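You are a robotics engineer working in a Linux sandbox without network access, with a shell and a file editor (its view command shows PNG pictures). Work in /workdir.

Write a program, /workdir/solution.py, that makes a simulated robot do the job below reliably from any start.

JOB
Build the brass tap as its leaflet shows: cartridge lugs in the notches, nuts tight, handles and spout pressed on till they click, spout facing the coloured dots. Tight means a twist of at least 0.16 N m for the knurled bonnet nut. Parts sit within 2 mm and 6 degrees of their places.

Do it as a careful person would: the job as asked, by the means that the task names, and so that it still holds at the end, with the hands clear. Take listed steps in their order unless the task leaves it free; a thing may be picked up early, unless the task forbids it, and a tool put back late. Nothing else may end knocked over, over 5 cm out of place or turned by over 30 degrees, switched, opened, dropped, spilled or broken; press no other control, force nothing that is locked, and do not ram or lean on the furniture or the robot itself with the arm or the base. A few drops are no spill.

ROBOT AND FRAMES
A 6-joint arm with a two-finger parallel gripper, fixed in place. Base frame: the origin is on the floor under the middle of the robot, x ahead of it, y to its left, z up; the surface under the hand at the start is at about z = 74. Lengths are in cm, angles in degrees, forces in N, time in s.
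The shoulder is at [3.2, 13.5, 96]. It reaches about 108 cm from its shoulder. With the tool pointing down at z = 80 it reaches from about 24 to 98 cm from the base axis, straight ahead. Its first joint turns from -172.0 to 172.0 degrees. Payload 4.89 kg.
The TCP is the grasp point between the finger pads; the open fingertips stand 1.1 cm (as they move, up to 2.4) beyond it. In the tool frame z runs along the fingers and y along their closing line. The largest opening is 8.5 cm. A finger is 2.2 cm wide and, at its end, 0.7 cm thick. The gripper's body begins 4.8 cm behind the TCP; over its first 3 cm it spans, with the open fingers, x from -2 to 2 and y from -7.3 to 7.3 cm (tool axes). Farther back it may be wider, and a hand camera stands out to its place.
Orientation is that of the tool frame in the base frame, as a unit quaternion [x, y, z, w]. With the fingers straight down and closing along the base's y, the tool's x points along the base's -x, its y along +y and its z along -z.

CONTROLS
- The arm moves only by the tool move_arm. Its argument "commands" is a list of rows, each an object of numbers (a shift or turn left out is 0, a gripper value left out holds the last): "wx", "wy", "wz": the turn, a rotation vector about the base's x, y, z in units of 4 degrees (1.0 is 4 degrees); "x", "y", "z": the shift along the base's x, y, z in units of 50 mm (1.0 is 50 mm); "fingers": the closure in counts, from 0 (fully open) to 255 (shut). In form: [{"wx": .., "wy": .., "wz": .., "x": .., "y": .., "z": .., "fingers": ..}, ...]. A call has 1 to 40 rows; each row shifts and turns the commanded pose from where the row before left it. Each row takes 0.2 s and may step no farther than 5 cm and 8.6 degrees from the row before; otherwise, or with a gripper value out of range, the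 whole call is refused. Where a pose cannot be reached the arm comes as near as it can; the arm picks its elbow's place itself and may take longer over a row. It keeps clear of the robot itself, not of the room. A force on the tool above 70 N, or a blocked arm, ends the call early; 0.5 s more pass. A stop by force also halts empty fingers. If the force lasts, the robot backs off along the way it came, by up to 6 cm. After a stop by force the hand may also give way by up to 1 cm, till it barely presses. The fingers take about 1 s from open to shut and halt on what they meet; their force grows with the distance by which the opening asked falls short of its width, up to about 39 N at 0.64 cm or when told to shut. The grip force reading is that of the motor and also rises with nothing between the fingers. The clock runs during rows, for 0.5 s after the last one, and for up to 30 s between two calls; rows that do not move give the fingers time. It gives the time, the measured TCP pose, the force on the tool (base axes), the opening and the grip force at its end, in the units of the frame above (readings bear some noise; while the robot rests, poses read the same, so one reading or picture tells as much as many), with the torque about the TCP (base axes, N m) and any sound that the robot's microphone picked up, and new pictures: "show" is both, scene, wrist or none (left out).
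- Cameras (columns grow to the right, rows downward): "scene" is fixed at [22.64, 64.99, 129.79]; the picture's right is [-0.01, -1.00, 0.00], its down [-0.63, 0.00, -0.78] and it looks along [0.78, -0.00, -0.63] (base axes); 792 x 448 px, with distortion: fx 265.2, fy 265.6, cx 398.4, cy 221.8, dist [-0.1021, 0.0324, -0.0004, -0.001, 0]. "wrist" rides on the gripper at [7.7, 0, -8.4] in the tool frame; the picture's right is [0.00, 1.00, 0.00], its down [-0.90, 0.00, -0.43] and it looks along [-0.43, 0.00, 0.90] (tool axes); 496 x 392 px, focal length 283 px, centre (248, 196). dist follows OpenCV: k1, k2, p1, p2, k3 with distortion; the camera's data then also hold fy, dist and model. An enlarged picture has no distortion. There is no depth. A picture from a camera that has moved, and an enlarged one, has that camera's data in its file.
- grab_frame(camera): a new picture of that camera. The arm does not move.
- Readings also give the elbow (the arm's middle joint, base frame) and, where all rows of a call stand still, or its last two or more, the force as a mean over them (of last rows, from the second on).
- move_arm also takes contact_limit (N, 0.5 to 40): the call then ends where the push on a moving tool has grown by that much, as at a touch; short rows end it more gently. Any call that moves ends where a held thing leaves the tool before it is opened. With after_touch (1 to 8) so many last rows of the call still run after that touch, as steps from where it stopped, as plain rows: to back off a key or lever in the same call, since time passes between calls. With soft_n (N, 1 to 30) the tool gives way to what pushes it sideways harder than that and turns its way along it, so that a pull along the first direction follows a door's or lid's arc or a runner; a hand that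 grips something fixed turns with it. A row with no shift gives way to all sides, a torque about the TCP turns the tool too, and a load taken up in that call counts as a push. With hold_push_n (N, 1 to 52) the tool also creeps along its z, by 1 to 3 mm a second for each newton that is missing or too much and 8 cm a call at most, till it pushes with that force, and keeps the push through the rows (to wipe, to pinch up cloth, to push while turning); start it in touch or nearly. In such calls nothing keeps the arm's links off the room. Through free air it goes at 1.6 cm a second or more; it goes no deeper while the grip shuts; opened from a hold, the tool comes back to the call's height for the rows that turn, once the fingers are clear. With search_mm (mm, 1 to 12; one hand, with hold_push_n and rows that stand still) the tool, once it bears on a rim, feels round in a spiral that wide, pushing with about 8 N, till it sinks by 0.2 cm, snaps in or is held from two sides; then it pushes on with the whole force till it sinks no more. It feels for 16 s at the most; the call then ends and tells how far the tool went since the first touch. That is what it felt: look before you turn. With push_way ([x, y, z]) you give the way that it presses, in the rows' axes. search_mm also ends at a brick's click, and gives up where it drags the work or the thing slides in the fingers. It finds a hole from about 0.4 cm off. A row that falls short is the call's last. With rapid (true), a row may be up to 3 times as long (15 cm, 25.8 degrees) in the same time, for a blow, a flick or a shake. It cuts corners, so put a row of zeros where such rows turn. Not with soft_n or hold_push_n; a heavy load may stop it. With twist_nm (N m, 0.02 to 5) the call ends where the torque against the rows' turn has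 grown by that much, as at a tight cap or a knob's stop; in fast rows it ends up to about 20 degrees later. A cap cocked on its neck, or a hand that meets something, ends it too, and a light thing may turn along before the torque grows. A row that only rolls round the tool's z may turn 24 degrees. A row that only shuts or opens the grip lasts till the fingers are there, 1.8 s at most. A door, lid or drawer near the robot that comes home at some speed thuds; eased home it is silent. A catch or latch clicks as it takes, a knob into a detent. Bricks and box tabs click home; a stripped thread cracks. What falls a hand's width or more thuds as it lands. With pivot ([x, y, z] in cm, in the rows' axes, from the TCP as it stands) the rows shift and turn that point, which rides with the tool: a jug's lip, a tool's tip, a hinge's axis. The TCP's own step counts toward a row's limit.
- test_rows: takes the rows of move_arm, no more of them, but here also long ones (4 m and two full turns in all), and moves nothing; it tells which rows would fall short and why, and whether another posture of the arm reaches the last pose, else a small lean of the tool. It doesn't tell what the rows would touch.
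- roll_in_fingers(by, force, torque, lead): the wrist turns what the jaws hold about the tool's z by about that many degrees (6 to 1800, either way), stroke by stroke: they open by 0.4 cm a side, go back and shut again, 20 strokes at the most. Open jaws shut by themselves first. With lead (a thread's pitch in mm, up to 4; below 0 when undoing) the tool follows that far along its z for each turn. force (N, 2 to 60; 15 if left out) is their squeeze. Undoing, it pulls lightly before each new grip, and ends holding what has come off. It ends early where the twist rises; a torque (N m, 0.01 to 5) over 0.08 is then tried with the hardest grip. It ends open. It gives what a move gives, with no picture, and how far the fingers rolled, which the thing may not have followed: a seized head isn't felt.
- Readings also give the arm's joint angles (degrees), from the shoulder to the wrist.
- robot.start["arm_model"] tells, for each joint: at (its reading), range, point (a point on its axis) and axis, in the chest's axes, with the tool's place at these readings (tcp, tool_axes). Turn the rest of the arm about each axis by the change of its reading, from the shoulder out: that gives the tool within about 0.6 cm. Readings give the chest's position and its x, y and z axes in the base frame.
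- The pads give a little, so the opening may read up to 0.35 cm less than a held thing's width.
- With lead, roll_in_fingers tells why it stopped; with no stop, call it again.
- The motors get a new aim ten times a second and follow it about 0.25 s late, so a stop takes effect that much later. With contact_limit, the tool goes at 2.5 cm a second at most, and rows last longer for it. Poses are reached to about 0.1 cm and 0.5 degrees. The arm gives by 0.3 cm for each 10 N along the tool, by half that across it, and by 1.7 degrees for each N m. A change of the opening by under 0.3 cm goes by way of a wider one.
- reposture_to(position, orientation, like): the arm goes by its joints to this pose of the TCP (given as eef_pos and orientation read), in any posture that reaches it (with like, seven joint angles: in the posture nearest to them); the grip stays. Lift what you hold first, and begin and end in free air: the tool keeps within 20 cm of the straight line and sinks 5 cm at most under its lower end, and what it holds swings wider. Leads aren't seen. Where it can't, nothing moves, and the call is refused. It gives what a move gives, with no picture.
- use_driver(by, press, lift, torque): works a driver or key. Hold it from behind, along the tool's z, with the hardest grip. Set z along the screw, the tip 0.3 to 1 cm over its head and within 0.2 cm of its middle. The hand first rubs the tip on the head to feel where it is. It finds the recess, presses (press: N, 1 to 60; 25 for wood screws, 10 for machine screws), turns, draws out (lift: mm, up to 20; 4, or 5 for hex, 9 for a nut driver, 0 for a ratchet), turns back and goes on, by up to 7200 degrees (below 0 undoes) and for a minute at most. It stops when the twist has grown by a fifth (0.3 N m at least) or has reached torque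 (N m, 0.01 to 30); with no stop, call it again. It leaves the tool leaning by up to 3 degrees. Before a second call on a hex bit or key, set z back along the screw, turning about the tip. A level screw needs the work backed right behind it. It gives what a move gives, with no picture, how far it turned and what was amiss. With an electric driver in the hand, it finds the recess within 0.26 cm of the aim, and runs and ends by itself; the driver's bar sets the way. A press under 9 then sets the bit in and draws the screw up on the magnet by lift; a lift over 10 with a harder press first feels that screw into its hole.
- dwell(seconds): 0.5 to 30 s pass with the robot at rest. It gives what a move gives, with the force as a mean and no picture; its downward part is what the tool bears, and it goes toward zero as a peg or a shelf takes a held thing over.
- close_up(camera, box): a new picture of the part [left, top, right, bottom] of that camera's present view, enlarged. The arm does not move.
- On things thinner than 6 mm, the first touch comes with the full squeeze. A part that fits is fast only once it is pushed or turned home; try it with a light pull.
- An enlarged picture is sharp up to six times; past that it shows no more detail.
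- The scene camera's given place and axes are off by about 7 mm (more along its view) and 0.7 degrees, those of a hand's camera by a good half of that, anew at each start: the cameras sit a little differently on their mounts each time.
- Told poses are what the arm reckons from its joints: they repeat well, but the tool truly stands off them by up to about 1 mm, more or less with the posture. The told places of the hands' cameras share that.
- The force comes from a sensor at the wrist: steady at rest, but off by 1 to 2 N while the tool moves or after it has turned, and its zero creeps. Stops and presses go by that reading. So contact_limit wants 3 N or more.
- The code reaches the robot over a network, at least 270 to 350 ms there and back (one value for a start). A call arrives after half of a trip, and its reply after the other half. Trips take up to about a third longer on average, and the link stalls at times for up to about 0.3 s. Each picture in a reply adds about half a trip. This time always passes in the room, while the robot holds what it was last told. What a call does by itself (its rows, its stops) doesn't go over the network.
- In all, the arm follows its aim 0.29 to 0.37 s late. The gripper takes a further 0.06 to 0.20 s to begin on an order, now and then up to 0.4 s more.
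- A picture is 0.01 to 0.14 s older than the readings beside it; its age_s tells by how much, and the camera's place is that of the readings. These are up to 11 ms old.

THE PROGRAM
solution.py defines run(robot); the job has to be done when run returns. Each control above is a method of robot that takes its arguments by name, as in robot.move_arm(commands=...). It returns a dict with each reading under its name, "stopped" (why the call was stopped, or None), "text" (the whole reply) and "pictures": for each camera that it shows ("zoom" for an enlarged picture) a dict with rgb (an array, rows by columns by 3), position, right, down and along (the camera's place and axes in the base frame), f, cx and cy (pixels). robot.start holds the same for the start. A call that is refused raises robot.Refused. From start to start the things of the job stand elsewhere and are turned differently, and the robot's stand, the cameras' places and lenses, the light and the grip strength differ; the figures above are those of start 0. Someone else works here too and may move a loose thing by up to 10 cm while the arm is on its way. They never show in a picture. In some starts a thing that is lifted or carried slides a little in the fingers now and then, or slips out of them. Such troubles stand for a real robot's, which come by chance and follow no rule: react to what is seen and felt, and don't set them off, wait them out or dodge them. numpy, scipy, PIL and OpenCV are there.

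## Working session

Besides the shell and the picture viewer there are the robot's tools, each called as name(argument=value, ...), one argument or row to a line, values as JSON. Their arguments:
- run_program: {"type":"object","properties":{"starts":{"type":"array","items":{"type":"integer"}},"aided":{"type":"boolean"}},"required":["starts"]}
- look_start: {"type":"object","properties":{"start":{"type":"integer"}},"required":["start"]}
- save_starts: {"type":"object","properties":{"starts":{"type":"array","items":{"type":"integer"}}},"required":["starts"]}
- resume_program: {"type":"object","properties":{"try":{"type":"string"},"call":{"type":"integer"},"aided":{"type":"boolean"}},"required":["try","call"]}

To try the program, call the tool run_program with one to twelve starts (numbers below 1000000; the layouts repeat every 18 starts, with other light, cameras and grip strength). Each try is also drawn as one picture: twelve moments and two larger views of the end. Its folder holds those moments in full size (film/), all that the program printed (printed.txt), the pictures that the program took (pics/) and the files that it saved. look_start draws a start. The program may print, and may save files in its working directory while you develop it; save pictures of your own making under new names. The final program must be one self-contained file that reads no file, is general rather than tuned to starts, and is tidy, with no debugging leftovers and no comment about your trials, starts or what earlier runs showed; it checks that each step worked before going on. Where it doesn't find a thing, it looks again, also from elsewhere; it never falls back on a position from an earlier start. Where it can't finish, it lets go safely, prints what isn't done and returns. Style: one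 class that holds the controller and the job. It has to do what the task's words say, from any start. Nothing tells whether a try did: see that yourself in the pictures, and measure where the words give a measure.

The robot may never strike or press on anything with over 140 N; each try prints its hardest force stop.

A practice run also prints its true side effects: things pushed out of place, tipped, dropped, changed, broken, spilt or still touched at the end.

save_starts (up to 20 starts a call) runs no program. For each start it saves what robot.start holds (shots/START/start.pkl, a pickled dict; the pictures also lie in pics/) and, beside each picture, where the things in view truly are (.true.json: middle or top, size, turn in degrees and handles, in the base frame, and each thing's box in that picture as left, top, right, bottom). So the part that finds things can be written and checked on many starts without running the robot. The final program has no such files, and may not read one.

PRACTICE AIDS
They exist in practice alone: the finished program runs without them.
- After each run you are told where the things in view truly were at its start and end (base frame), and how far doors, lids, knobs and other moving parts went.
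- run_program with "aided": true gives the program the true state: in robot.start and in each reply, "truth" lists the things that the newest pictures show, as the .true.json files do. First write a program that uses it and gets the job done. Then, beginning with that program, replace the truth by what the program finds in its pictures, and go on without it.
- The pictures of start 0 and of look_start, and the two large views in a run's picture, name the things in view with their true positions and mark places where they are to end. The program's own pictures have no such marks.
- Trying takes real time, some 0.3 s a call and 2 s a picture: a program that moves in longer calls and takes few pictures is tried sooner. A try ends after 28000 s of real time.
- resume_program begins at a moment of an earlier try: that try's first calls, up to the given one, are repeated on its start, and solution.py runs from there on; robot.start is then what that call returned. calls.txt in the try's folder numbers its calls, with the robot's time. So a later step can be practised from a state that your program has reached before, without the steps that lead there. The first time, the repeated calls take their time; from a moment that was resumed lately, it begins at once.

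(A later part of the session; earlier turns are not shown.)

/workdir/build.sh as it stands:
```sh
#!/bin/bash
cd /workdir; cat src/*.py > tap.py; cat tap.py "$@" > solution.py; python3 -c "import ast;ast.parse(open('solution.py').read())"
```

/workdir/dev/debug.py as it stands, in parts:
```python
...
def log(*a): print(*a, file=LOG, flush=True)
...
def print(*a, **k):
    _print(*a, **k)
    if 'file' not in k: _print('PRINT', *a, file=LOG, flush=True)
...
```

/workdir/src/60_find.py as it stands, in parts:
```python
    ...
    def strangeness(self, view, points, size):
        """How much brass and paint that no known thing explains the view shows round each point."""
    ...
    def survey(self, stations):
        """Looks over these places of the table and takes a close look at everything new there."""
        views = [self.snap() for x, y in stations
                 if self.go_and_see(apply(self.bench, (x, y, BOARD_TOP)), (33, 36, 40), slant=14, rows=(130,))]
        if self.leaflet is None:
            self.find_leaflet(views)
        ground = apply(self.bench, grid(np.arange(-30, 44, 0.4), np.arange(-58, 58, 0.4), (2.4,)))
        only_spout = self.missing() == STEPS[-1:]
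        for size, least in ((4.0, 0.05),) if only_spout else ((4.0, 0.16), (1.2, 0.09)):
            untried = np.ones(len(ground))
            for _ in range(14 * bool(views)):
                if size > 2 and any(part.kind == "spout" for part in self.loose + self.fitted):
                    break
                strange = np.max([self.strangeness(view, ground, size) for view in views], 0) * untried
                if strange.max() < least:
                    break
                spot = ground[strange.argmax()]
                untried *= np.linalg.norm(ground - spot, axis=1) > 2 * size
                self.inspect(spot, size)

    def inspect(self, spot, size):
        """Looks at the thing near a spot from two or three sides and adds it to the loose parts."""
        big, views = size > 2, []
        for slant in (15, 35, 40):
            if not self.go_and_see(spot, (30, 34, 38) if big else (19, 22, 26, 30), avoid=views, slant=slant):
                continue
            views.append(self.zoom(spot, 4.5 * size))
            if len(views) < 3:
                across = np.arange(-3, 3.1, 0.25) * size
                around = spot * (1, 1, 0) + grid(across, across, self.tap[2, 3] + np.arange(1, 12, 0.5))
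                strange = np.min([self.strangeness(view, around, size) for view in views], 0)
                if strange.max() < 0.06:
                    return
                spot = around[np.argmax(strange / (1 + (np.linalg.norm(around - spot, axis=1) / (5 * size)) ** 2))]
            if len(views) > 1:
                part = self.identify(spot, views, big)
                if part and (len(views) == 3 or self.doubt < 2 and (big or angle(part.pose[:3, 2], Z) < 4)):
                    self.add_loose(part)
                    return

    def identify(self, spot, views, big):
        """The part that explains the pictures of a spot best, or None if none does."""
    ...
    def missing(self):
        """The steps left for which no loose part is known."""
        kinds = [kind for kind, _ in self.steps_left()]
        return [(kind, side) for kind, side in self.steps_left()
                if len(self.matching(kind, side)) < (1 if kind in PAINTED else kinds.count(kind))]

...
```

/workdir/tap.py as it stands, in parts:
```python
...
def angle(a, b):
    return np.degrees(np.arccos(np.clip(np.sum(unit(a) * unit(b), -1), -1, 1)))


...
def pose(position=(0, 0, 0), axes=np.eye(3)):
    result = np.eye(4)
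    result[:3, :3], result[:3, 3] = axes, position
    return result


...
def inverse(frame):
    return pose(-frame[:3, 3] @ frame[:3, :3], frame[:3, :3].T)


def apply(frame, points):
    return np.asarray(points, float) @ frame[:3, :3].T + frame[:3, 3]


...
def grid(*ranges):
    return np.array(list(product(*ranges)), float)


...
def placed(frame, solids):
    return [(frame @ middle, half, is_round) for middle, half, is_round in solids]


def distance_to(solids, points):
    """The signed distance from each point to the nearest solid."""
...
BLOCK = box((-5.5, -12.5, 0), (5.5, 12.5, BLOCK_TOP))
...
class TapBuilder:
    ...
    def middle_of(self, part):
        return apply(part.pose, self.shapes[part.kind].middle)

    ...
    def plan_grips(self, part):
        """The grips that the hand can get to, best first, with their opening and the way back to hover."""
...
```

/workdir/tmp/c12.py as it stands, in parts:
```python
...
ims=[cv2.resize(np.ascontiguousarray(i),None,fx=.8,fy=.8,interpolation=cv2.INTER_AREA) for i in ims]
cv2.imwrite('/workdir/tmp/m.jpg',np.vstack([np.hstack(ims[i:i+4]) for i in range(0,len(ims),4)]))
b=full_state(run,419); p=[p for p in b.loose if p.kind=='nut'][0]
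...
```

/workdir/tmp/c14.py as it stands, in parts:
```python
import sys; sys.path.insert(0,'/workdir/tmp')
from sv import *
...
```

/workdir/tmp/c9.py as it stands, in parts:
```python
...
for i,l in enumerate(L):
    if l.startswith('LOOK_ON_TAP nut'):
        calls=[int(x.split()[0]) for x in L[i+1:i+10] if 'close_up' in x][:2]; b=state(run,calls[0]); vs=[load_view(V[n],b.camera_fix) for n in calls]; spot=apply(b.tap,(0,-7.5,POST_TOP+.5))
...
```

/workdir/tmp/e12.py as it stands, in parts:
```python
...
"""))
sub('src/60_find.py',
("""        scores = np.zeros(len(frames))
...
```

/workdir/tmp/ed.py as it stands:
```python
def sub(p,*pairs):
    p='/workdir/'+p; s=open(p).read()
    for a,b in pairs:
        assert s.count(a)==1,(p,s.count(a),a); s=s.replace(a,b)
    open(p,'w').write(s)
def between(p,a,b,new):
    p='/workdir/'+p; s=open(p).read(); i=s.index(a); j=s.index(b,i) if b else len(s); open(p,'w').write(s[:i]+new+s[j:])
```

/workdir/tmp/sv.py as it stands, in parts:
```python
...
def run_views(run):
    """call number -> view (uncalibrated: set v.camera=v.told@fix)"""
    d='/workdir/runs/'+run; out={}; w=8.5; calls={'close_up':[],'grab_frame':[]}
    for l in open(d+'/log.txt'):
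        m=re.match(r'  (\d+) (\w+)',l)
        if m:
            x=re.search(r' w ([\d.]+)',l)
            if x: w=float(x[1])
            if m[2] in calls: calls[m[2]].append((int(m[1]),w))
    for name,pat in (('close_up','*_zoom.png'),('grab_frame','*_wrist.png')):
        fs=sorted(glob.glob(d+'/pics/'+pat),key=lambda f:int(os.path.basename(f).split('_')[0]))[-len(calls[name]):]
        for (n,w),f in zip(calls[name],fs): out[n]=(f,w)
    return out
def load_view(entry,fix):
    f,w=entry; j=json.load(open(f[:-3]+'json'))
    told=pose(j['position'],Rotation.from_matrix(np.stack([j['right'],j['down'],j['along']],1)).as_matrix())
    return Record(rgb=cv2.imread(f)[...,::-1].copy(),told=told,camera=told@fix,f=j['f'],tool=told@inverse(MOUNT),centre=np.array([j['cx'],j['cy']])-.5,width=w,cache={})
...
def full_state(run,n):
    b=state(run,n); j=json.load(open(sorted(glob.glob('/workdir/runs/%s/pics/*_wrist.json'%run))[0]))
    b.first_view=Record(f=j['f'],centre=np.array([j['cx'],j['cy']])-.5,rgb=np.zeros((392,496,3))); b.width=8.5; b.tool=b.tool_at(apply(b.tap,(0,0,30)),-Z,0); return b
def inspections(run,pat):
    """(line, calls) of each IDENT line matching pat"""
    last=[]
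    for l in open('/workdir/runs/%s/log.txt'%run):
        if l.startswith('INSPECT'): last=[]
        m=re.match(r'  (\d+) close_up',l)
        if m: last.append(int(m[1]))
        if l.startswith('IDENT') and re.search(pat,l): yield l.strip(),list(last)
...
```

View /workdir/runs/032_start4/film.png

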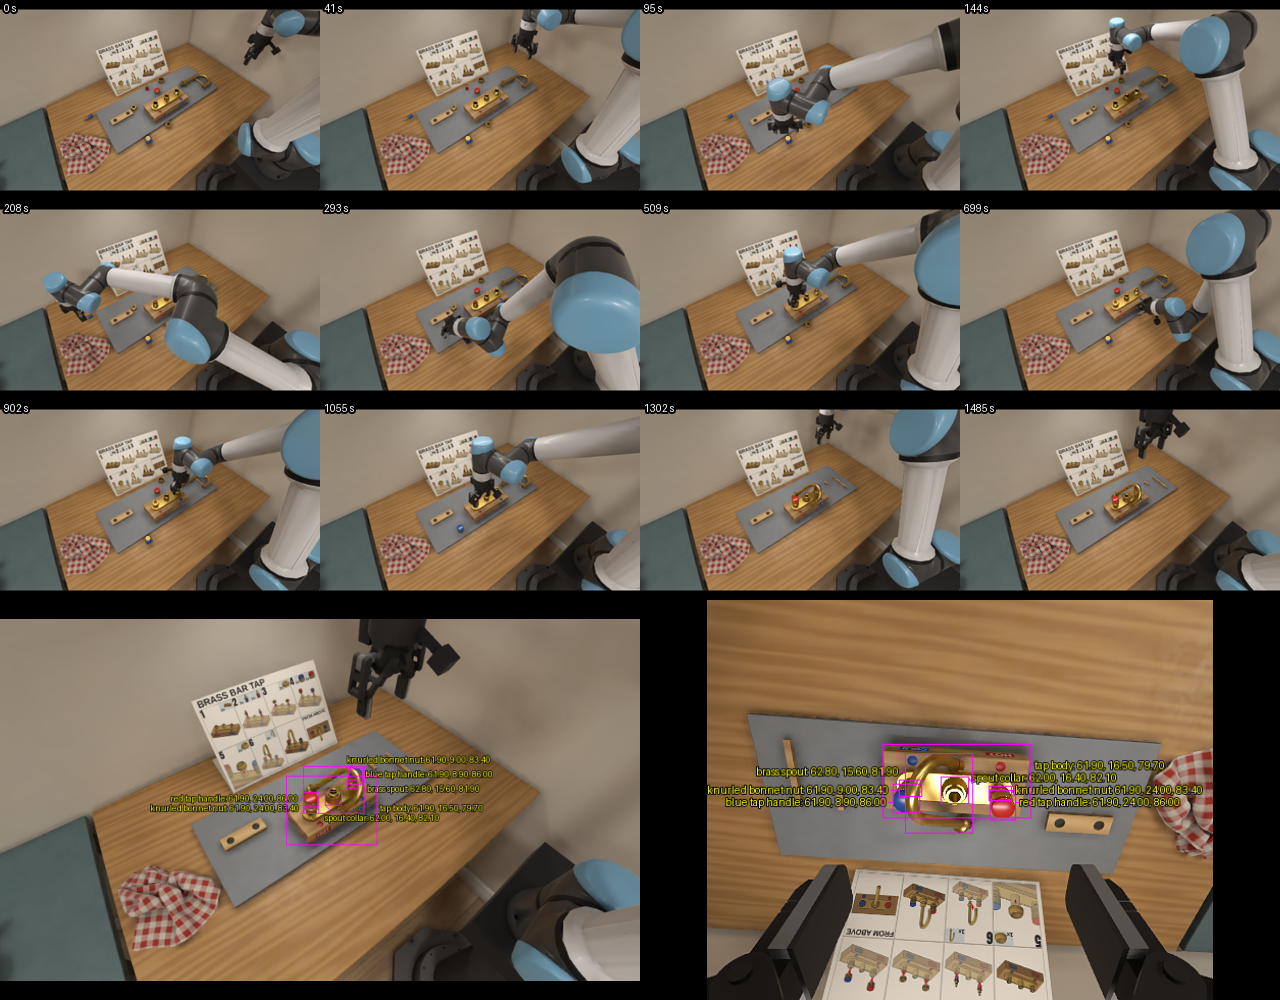

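```bash
cd /workdir/tmp && cat > e14.py <<'EOF'
from ed import *
sub('src/60_find.py',
("""        only_spout = self.missing()""","""        ground = np.vstack([ground, apply(self.tap, grid(np.arange(-6, 6.1, 0.4), np.arange(-13, 13.1, 0.4), (7.2,)))])
        ground = ground[distance_to(placed(self.tap, [BLOCK]), ground) > 0]
        only_spout = self.missing()"""),
("""                strange = np.min([self.strangeness(view, around, size) for view in views], 0)
""","""                around = around[distance_to(placed(self.tap, [BLOCK]), around) > 0.4]
                strange = np.min([self.strangeness(view, around, size) for view in views], 0)
"""))
EOF
python3 e14.py; cd ..; ./build.sh; export OMP_NUM_THREADS=1 OPENBLAS_NUM_THREADS=1; cat > tmp/c15.py <<'EOF'
import sys; sys.path.insert(0,'/workdir/tmp')
from sv import *
run='032_start5'; V=run_views(run); L=open('/workdir/runs/%s/log.txt'%run).read().split('\n')
i0=[i for i,l in enumerate(L) if l.startswith('LOOK_ON_TAP nut')][0]; b=full_state(run,200); b.surveyed=True
# survey views
views=[]; size=1.2; k=0; ims=[]
for i in range(i0,len(L)):
    l=L[i]
    if l.startswith('SURVEY'):
        calls=[]
        for m in L[i+1:]:
            if not m.startswith('  '): break
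            if 'grab_frame' in m: calls.append(int(m.split()[0]))
        vs=[load_view(V[n],b.camera_fix) for n in calls]
        ground = apply(b.bench, grid(np.arange(-30, 44, 0.4), np.arange(-58, 58, 0.4), (2.4,)))
        ground = np.vstack([ground, apply(b.tap, grid(np.arange(-6, 6.1, 0.4), np.arange(-13, 13.1, 0.4), (7.2,)))])
        ground = ground[distance_to(placed(b.tap, [BLOCK]), ground) > 0]
        s=np.max([b.strangeness(v,ground,size) for v in vs],0); out=[]
        for _ in range(5):
            spot=ground[s.argmax()]; out.append((apply(inverse(b.tap),spot).round(1).tolist(),round(float(s.max()),2))); s=s*(np.linalg.norm(ground-spot,axis=1)>2*size)
        print('SURVEY',out)
    if l.startswith('INSPECT') and k<7:
        k+=1; spot=np.array(eval(l[8:l.index(']')+1])); calls=[]
        for m in L[i+1:]:
            if m.startswith(('INSPECT','SURVEY','LOOK')): break
            if 'close_up' in m: calls.append(int(m.split()[0]))
        views=[]
        for n in calls:
            views.append(load_view(V[n],b.camera_fix))
            if k==1: ims.append(views[-1].rgb[...,::-1])
            if len(views)<3:
                across = np.arange(-3, 3.1, 0.25) * size
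                around = spot * (1, 1, 0) + grid(across, across, b.tap[2, 3] + np.arange(1, 12, 0.5))
                around = around[distance_to(placed(b.tap, [BLOCK]), around) > 0.4]
                strange = np.min([b.strangeness(view, around, size) for view in views], 0)
                if strange.max()<.06: print('  nothing'); break
                spot = around[np.argmax(strange / (1 + (np.linalg.norm(around - spot, axis=1) / (5 * size)) ** 2))]
            if len(views)>1:
                p=b.identify(spot,views,False); print('  ',k,len(views),apply(inverse(b.tap),spot).round(1),p and (p.kind,apply(inverse(b.tap),b.middle_of(p)).round(1),angle(p.pose[:3,2],Z).round()))
                if p and len(views)==3:
                    b.loose.append(p); g=next(b.plan_grips(p),None); b.loose.pop(); print('     grip',g and angle(g[0].in_hand[:3,2],-Z))
run='032_start4'; V=run_views(run)
for l,c in list(inspections(run,'3 None'))[-2:]: print(l,c); ims+=[cv2.imread(V[n][0]) for n in c]
L=open('/workdir/runs/%s/log.txt'%run).read().split('LOOK_ON_TAP spout')
for part in L[1:]:
    c=[int(x) for x in re.findall(r'  (\d+) close_up',part)[:2]]; print(c); ims+=[cv2.imread(V[n][0]) for n in c]
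ims=[cv2.resize(np.ascontiguousarray(i),None,fx=.6,fy=.6,interpolation=cv2.INTER_AREA) for i in ims]
while len(ims)%5: ims.append(ims[0]*0)
cv2.imwrite('/workdir/tmp/m.jpg',np.vstack([np.hstack(ims[i:i+5]) for i in range(0,len(ims),5)]))
EOF
python3 tmp/c15.py
```

```text
SURVEY [([-4.4, -9.4, 7.2], 0.17), ([1.6, -12.8, 2.4], 0.09), ([-2.0, -9.8, 7.2], 0.09), ([-6.0, -7.4, 7.2], 0.09), ([-5.6, -8.4, 2.4], 0.08)]
   1 2 [-3.9 -9.2  6. ] None
   1 3 [-3.9 -9.2  6. ] None
   2 2 [-3.9 -9.4  6. ] ('nut', array([-3.7, -8. ,  7.3]), np.float64(144.0))
   2 3 [-3.9 -9.4  6. ] ('nut', array([-3.7, -8. ,  7.3]), np.float64(144.0))
     grip 139.99999999986346
  nothing
   4 2 [-5.9 -9.   4.5] None
   4 3 [-5.9 -9.   4.5] None
SURVEY [([-4.0, -9.0, 7.2], 0.36), ([-6.0, -11.6, 2.4], 0.35), ([-5.6, -14.0, 2.4], 0.15), ([-5.6, -9.2, 2.4], 0.13), ([-8.0, -13.2, 2.4], 0.12)]
   5 2 [-5.7 -8.6  6. ] ('nut', array([-3.8, -8.1,  7.3]), np.float64(135.0))
   5 3 [-5.7 -8.6  6. ] ('nut', array([-3.7, -8. ,  7.3]), np.float64(136.0))
     grip 139.99999999986346
   6 2 [-6.  -8.8  6. ] None
   6 3 [-6.  -8.8  6. ] ('nut', array([-3.7, -8.1,  7.3]), np.float64(146.0))
     grip 139.99999999986346
  nothing
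SURVEY [([-4.4, -9.0, 7.2], 0.31), ([-4.8, -6.6, 7.2], 0.07), ([-2.0, -9.4, 7.2], 0.07), ([-5.6, -9.2, 2.4], 0.05), ([-2.4, -7.0, 7.2], 0.03)]
SURVEY [([-5.6, -11.6, 2.4], 0.34), ([-4.0, -9.0, 7.2], 0.33), ([-8.0, -12.0, 2.4], 0.14), ([-6.0, -14.0, 2.4], 0.14), ([-6.0, -9.2, 2.4], 0.13)]
IDENT [6.6, 0.6, 5.5] 3 None [604, 607, 609]
IDENT [-4.8, -2.2, 8.0] 3 None [634, 638, 641]
[553, 555]
[648, 650]
```

View /workdir/tmp/m.jpg

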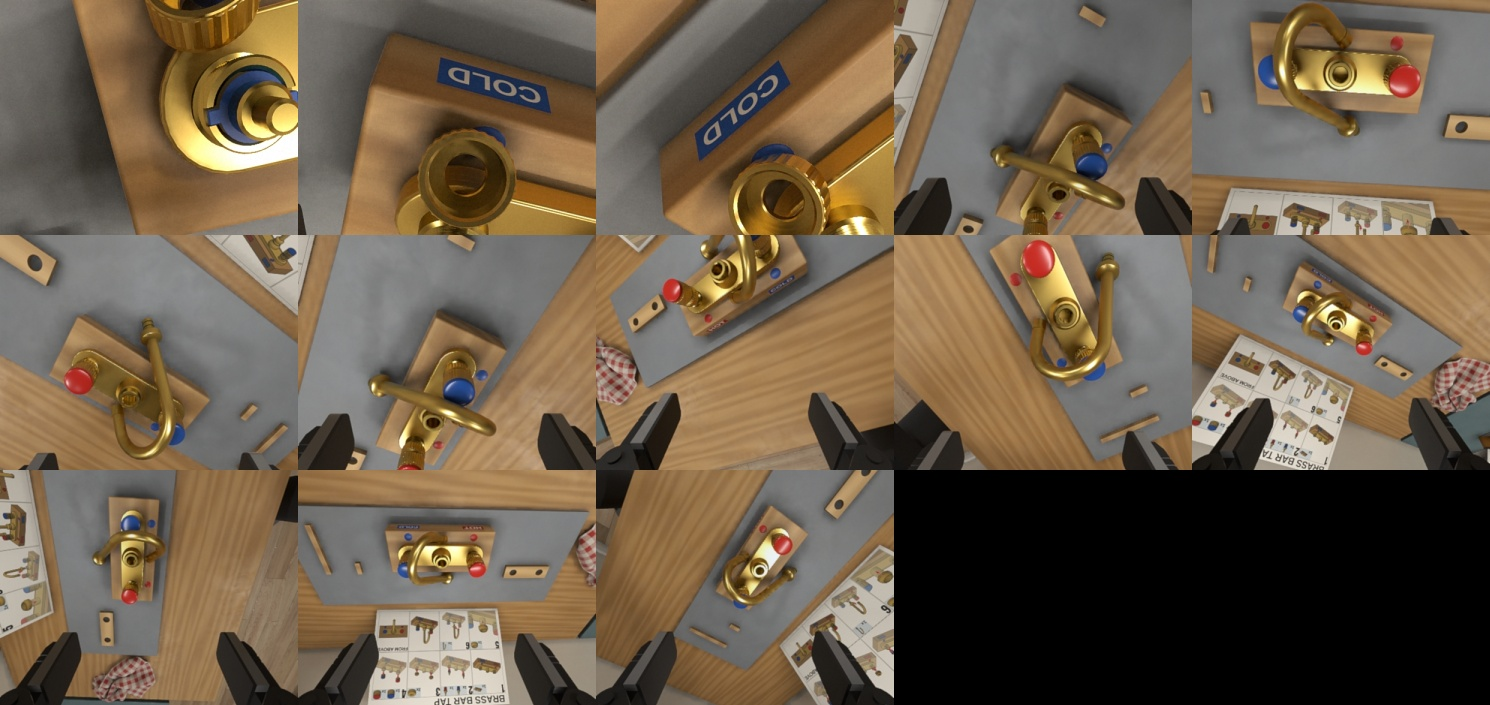

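```bash
cd /workdir && wc -l src/*.py solution.py && awk 'length>120' src/*.py | head
```

```text
   136 src/10_head.py
   111 src/20_shapes.py
   243 src/30_arm.py
   221 src/40_camera.py
   249 src/50_fit.py
   182 src/60_find.py
   240 src/70_handle.py
   197 src/80_job.py
     4 src/90_run.py
  1583 solution.py
  3166 total
```

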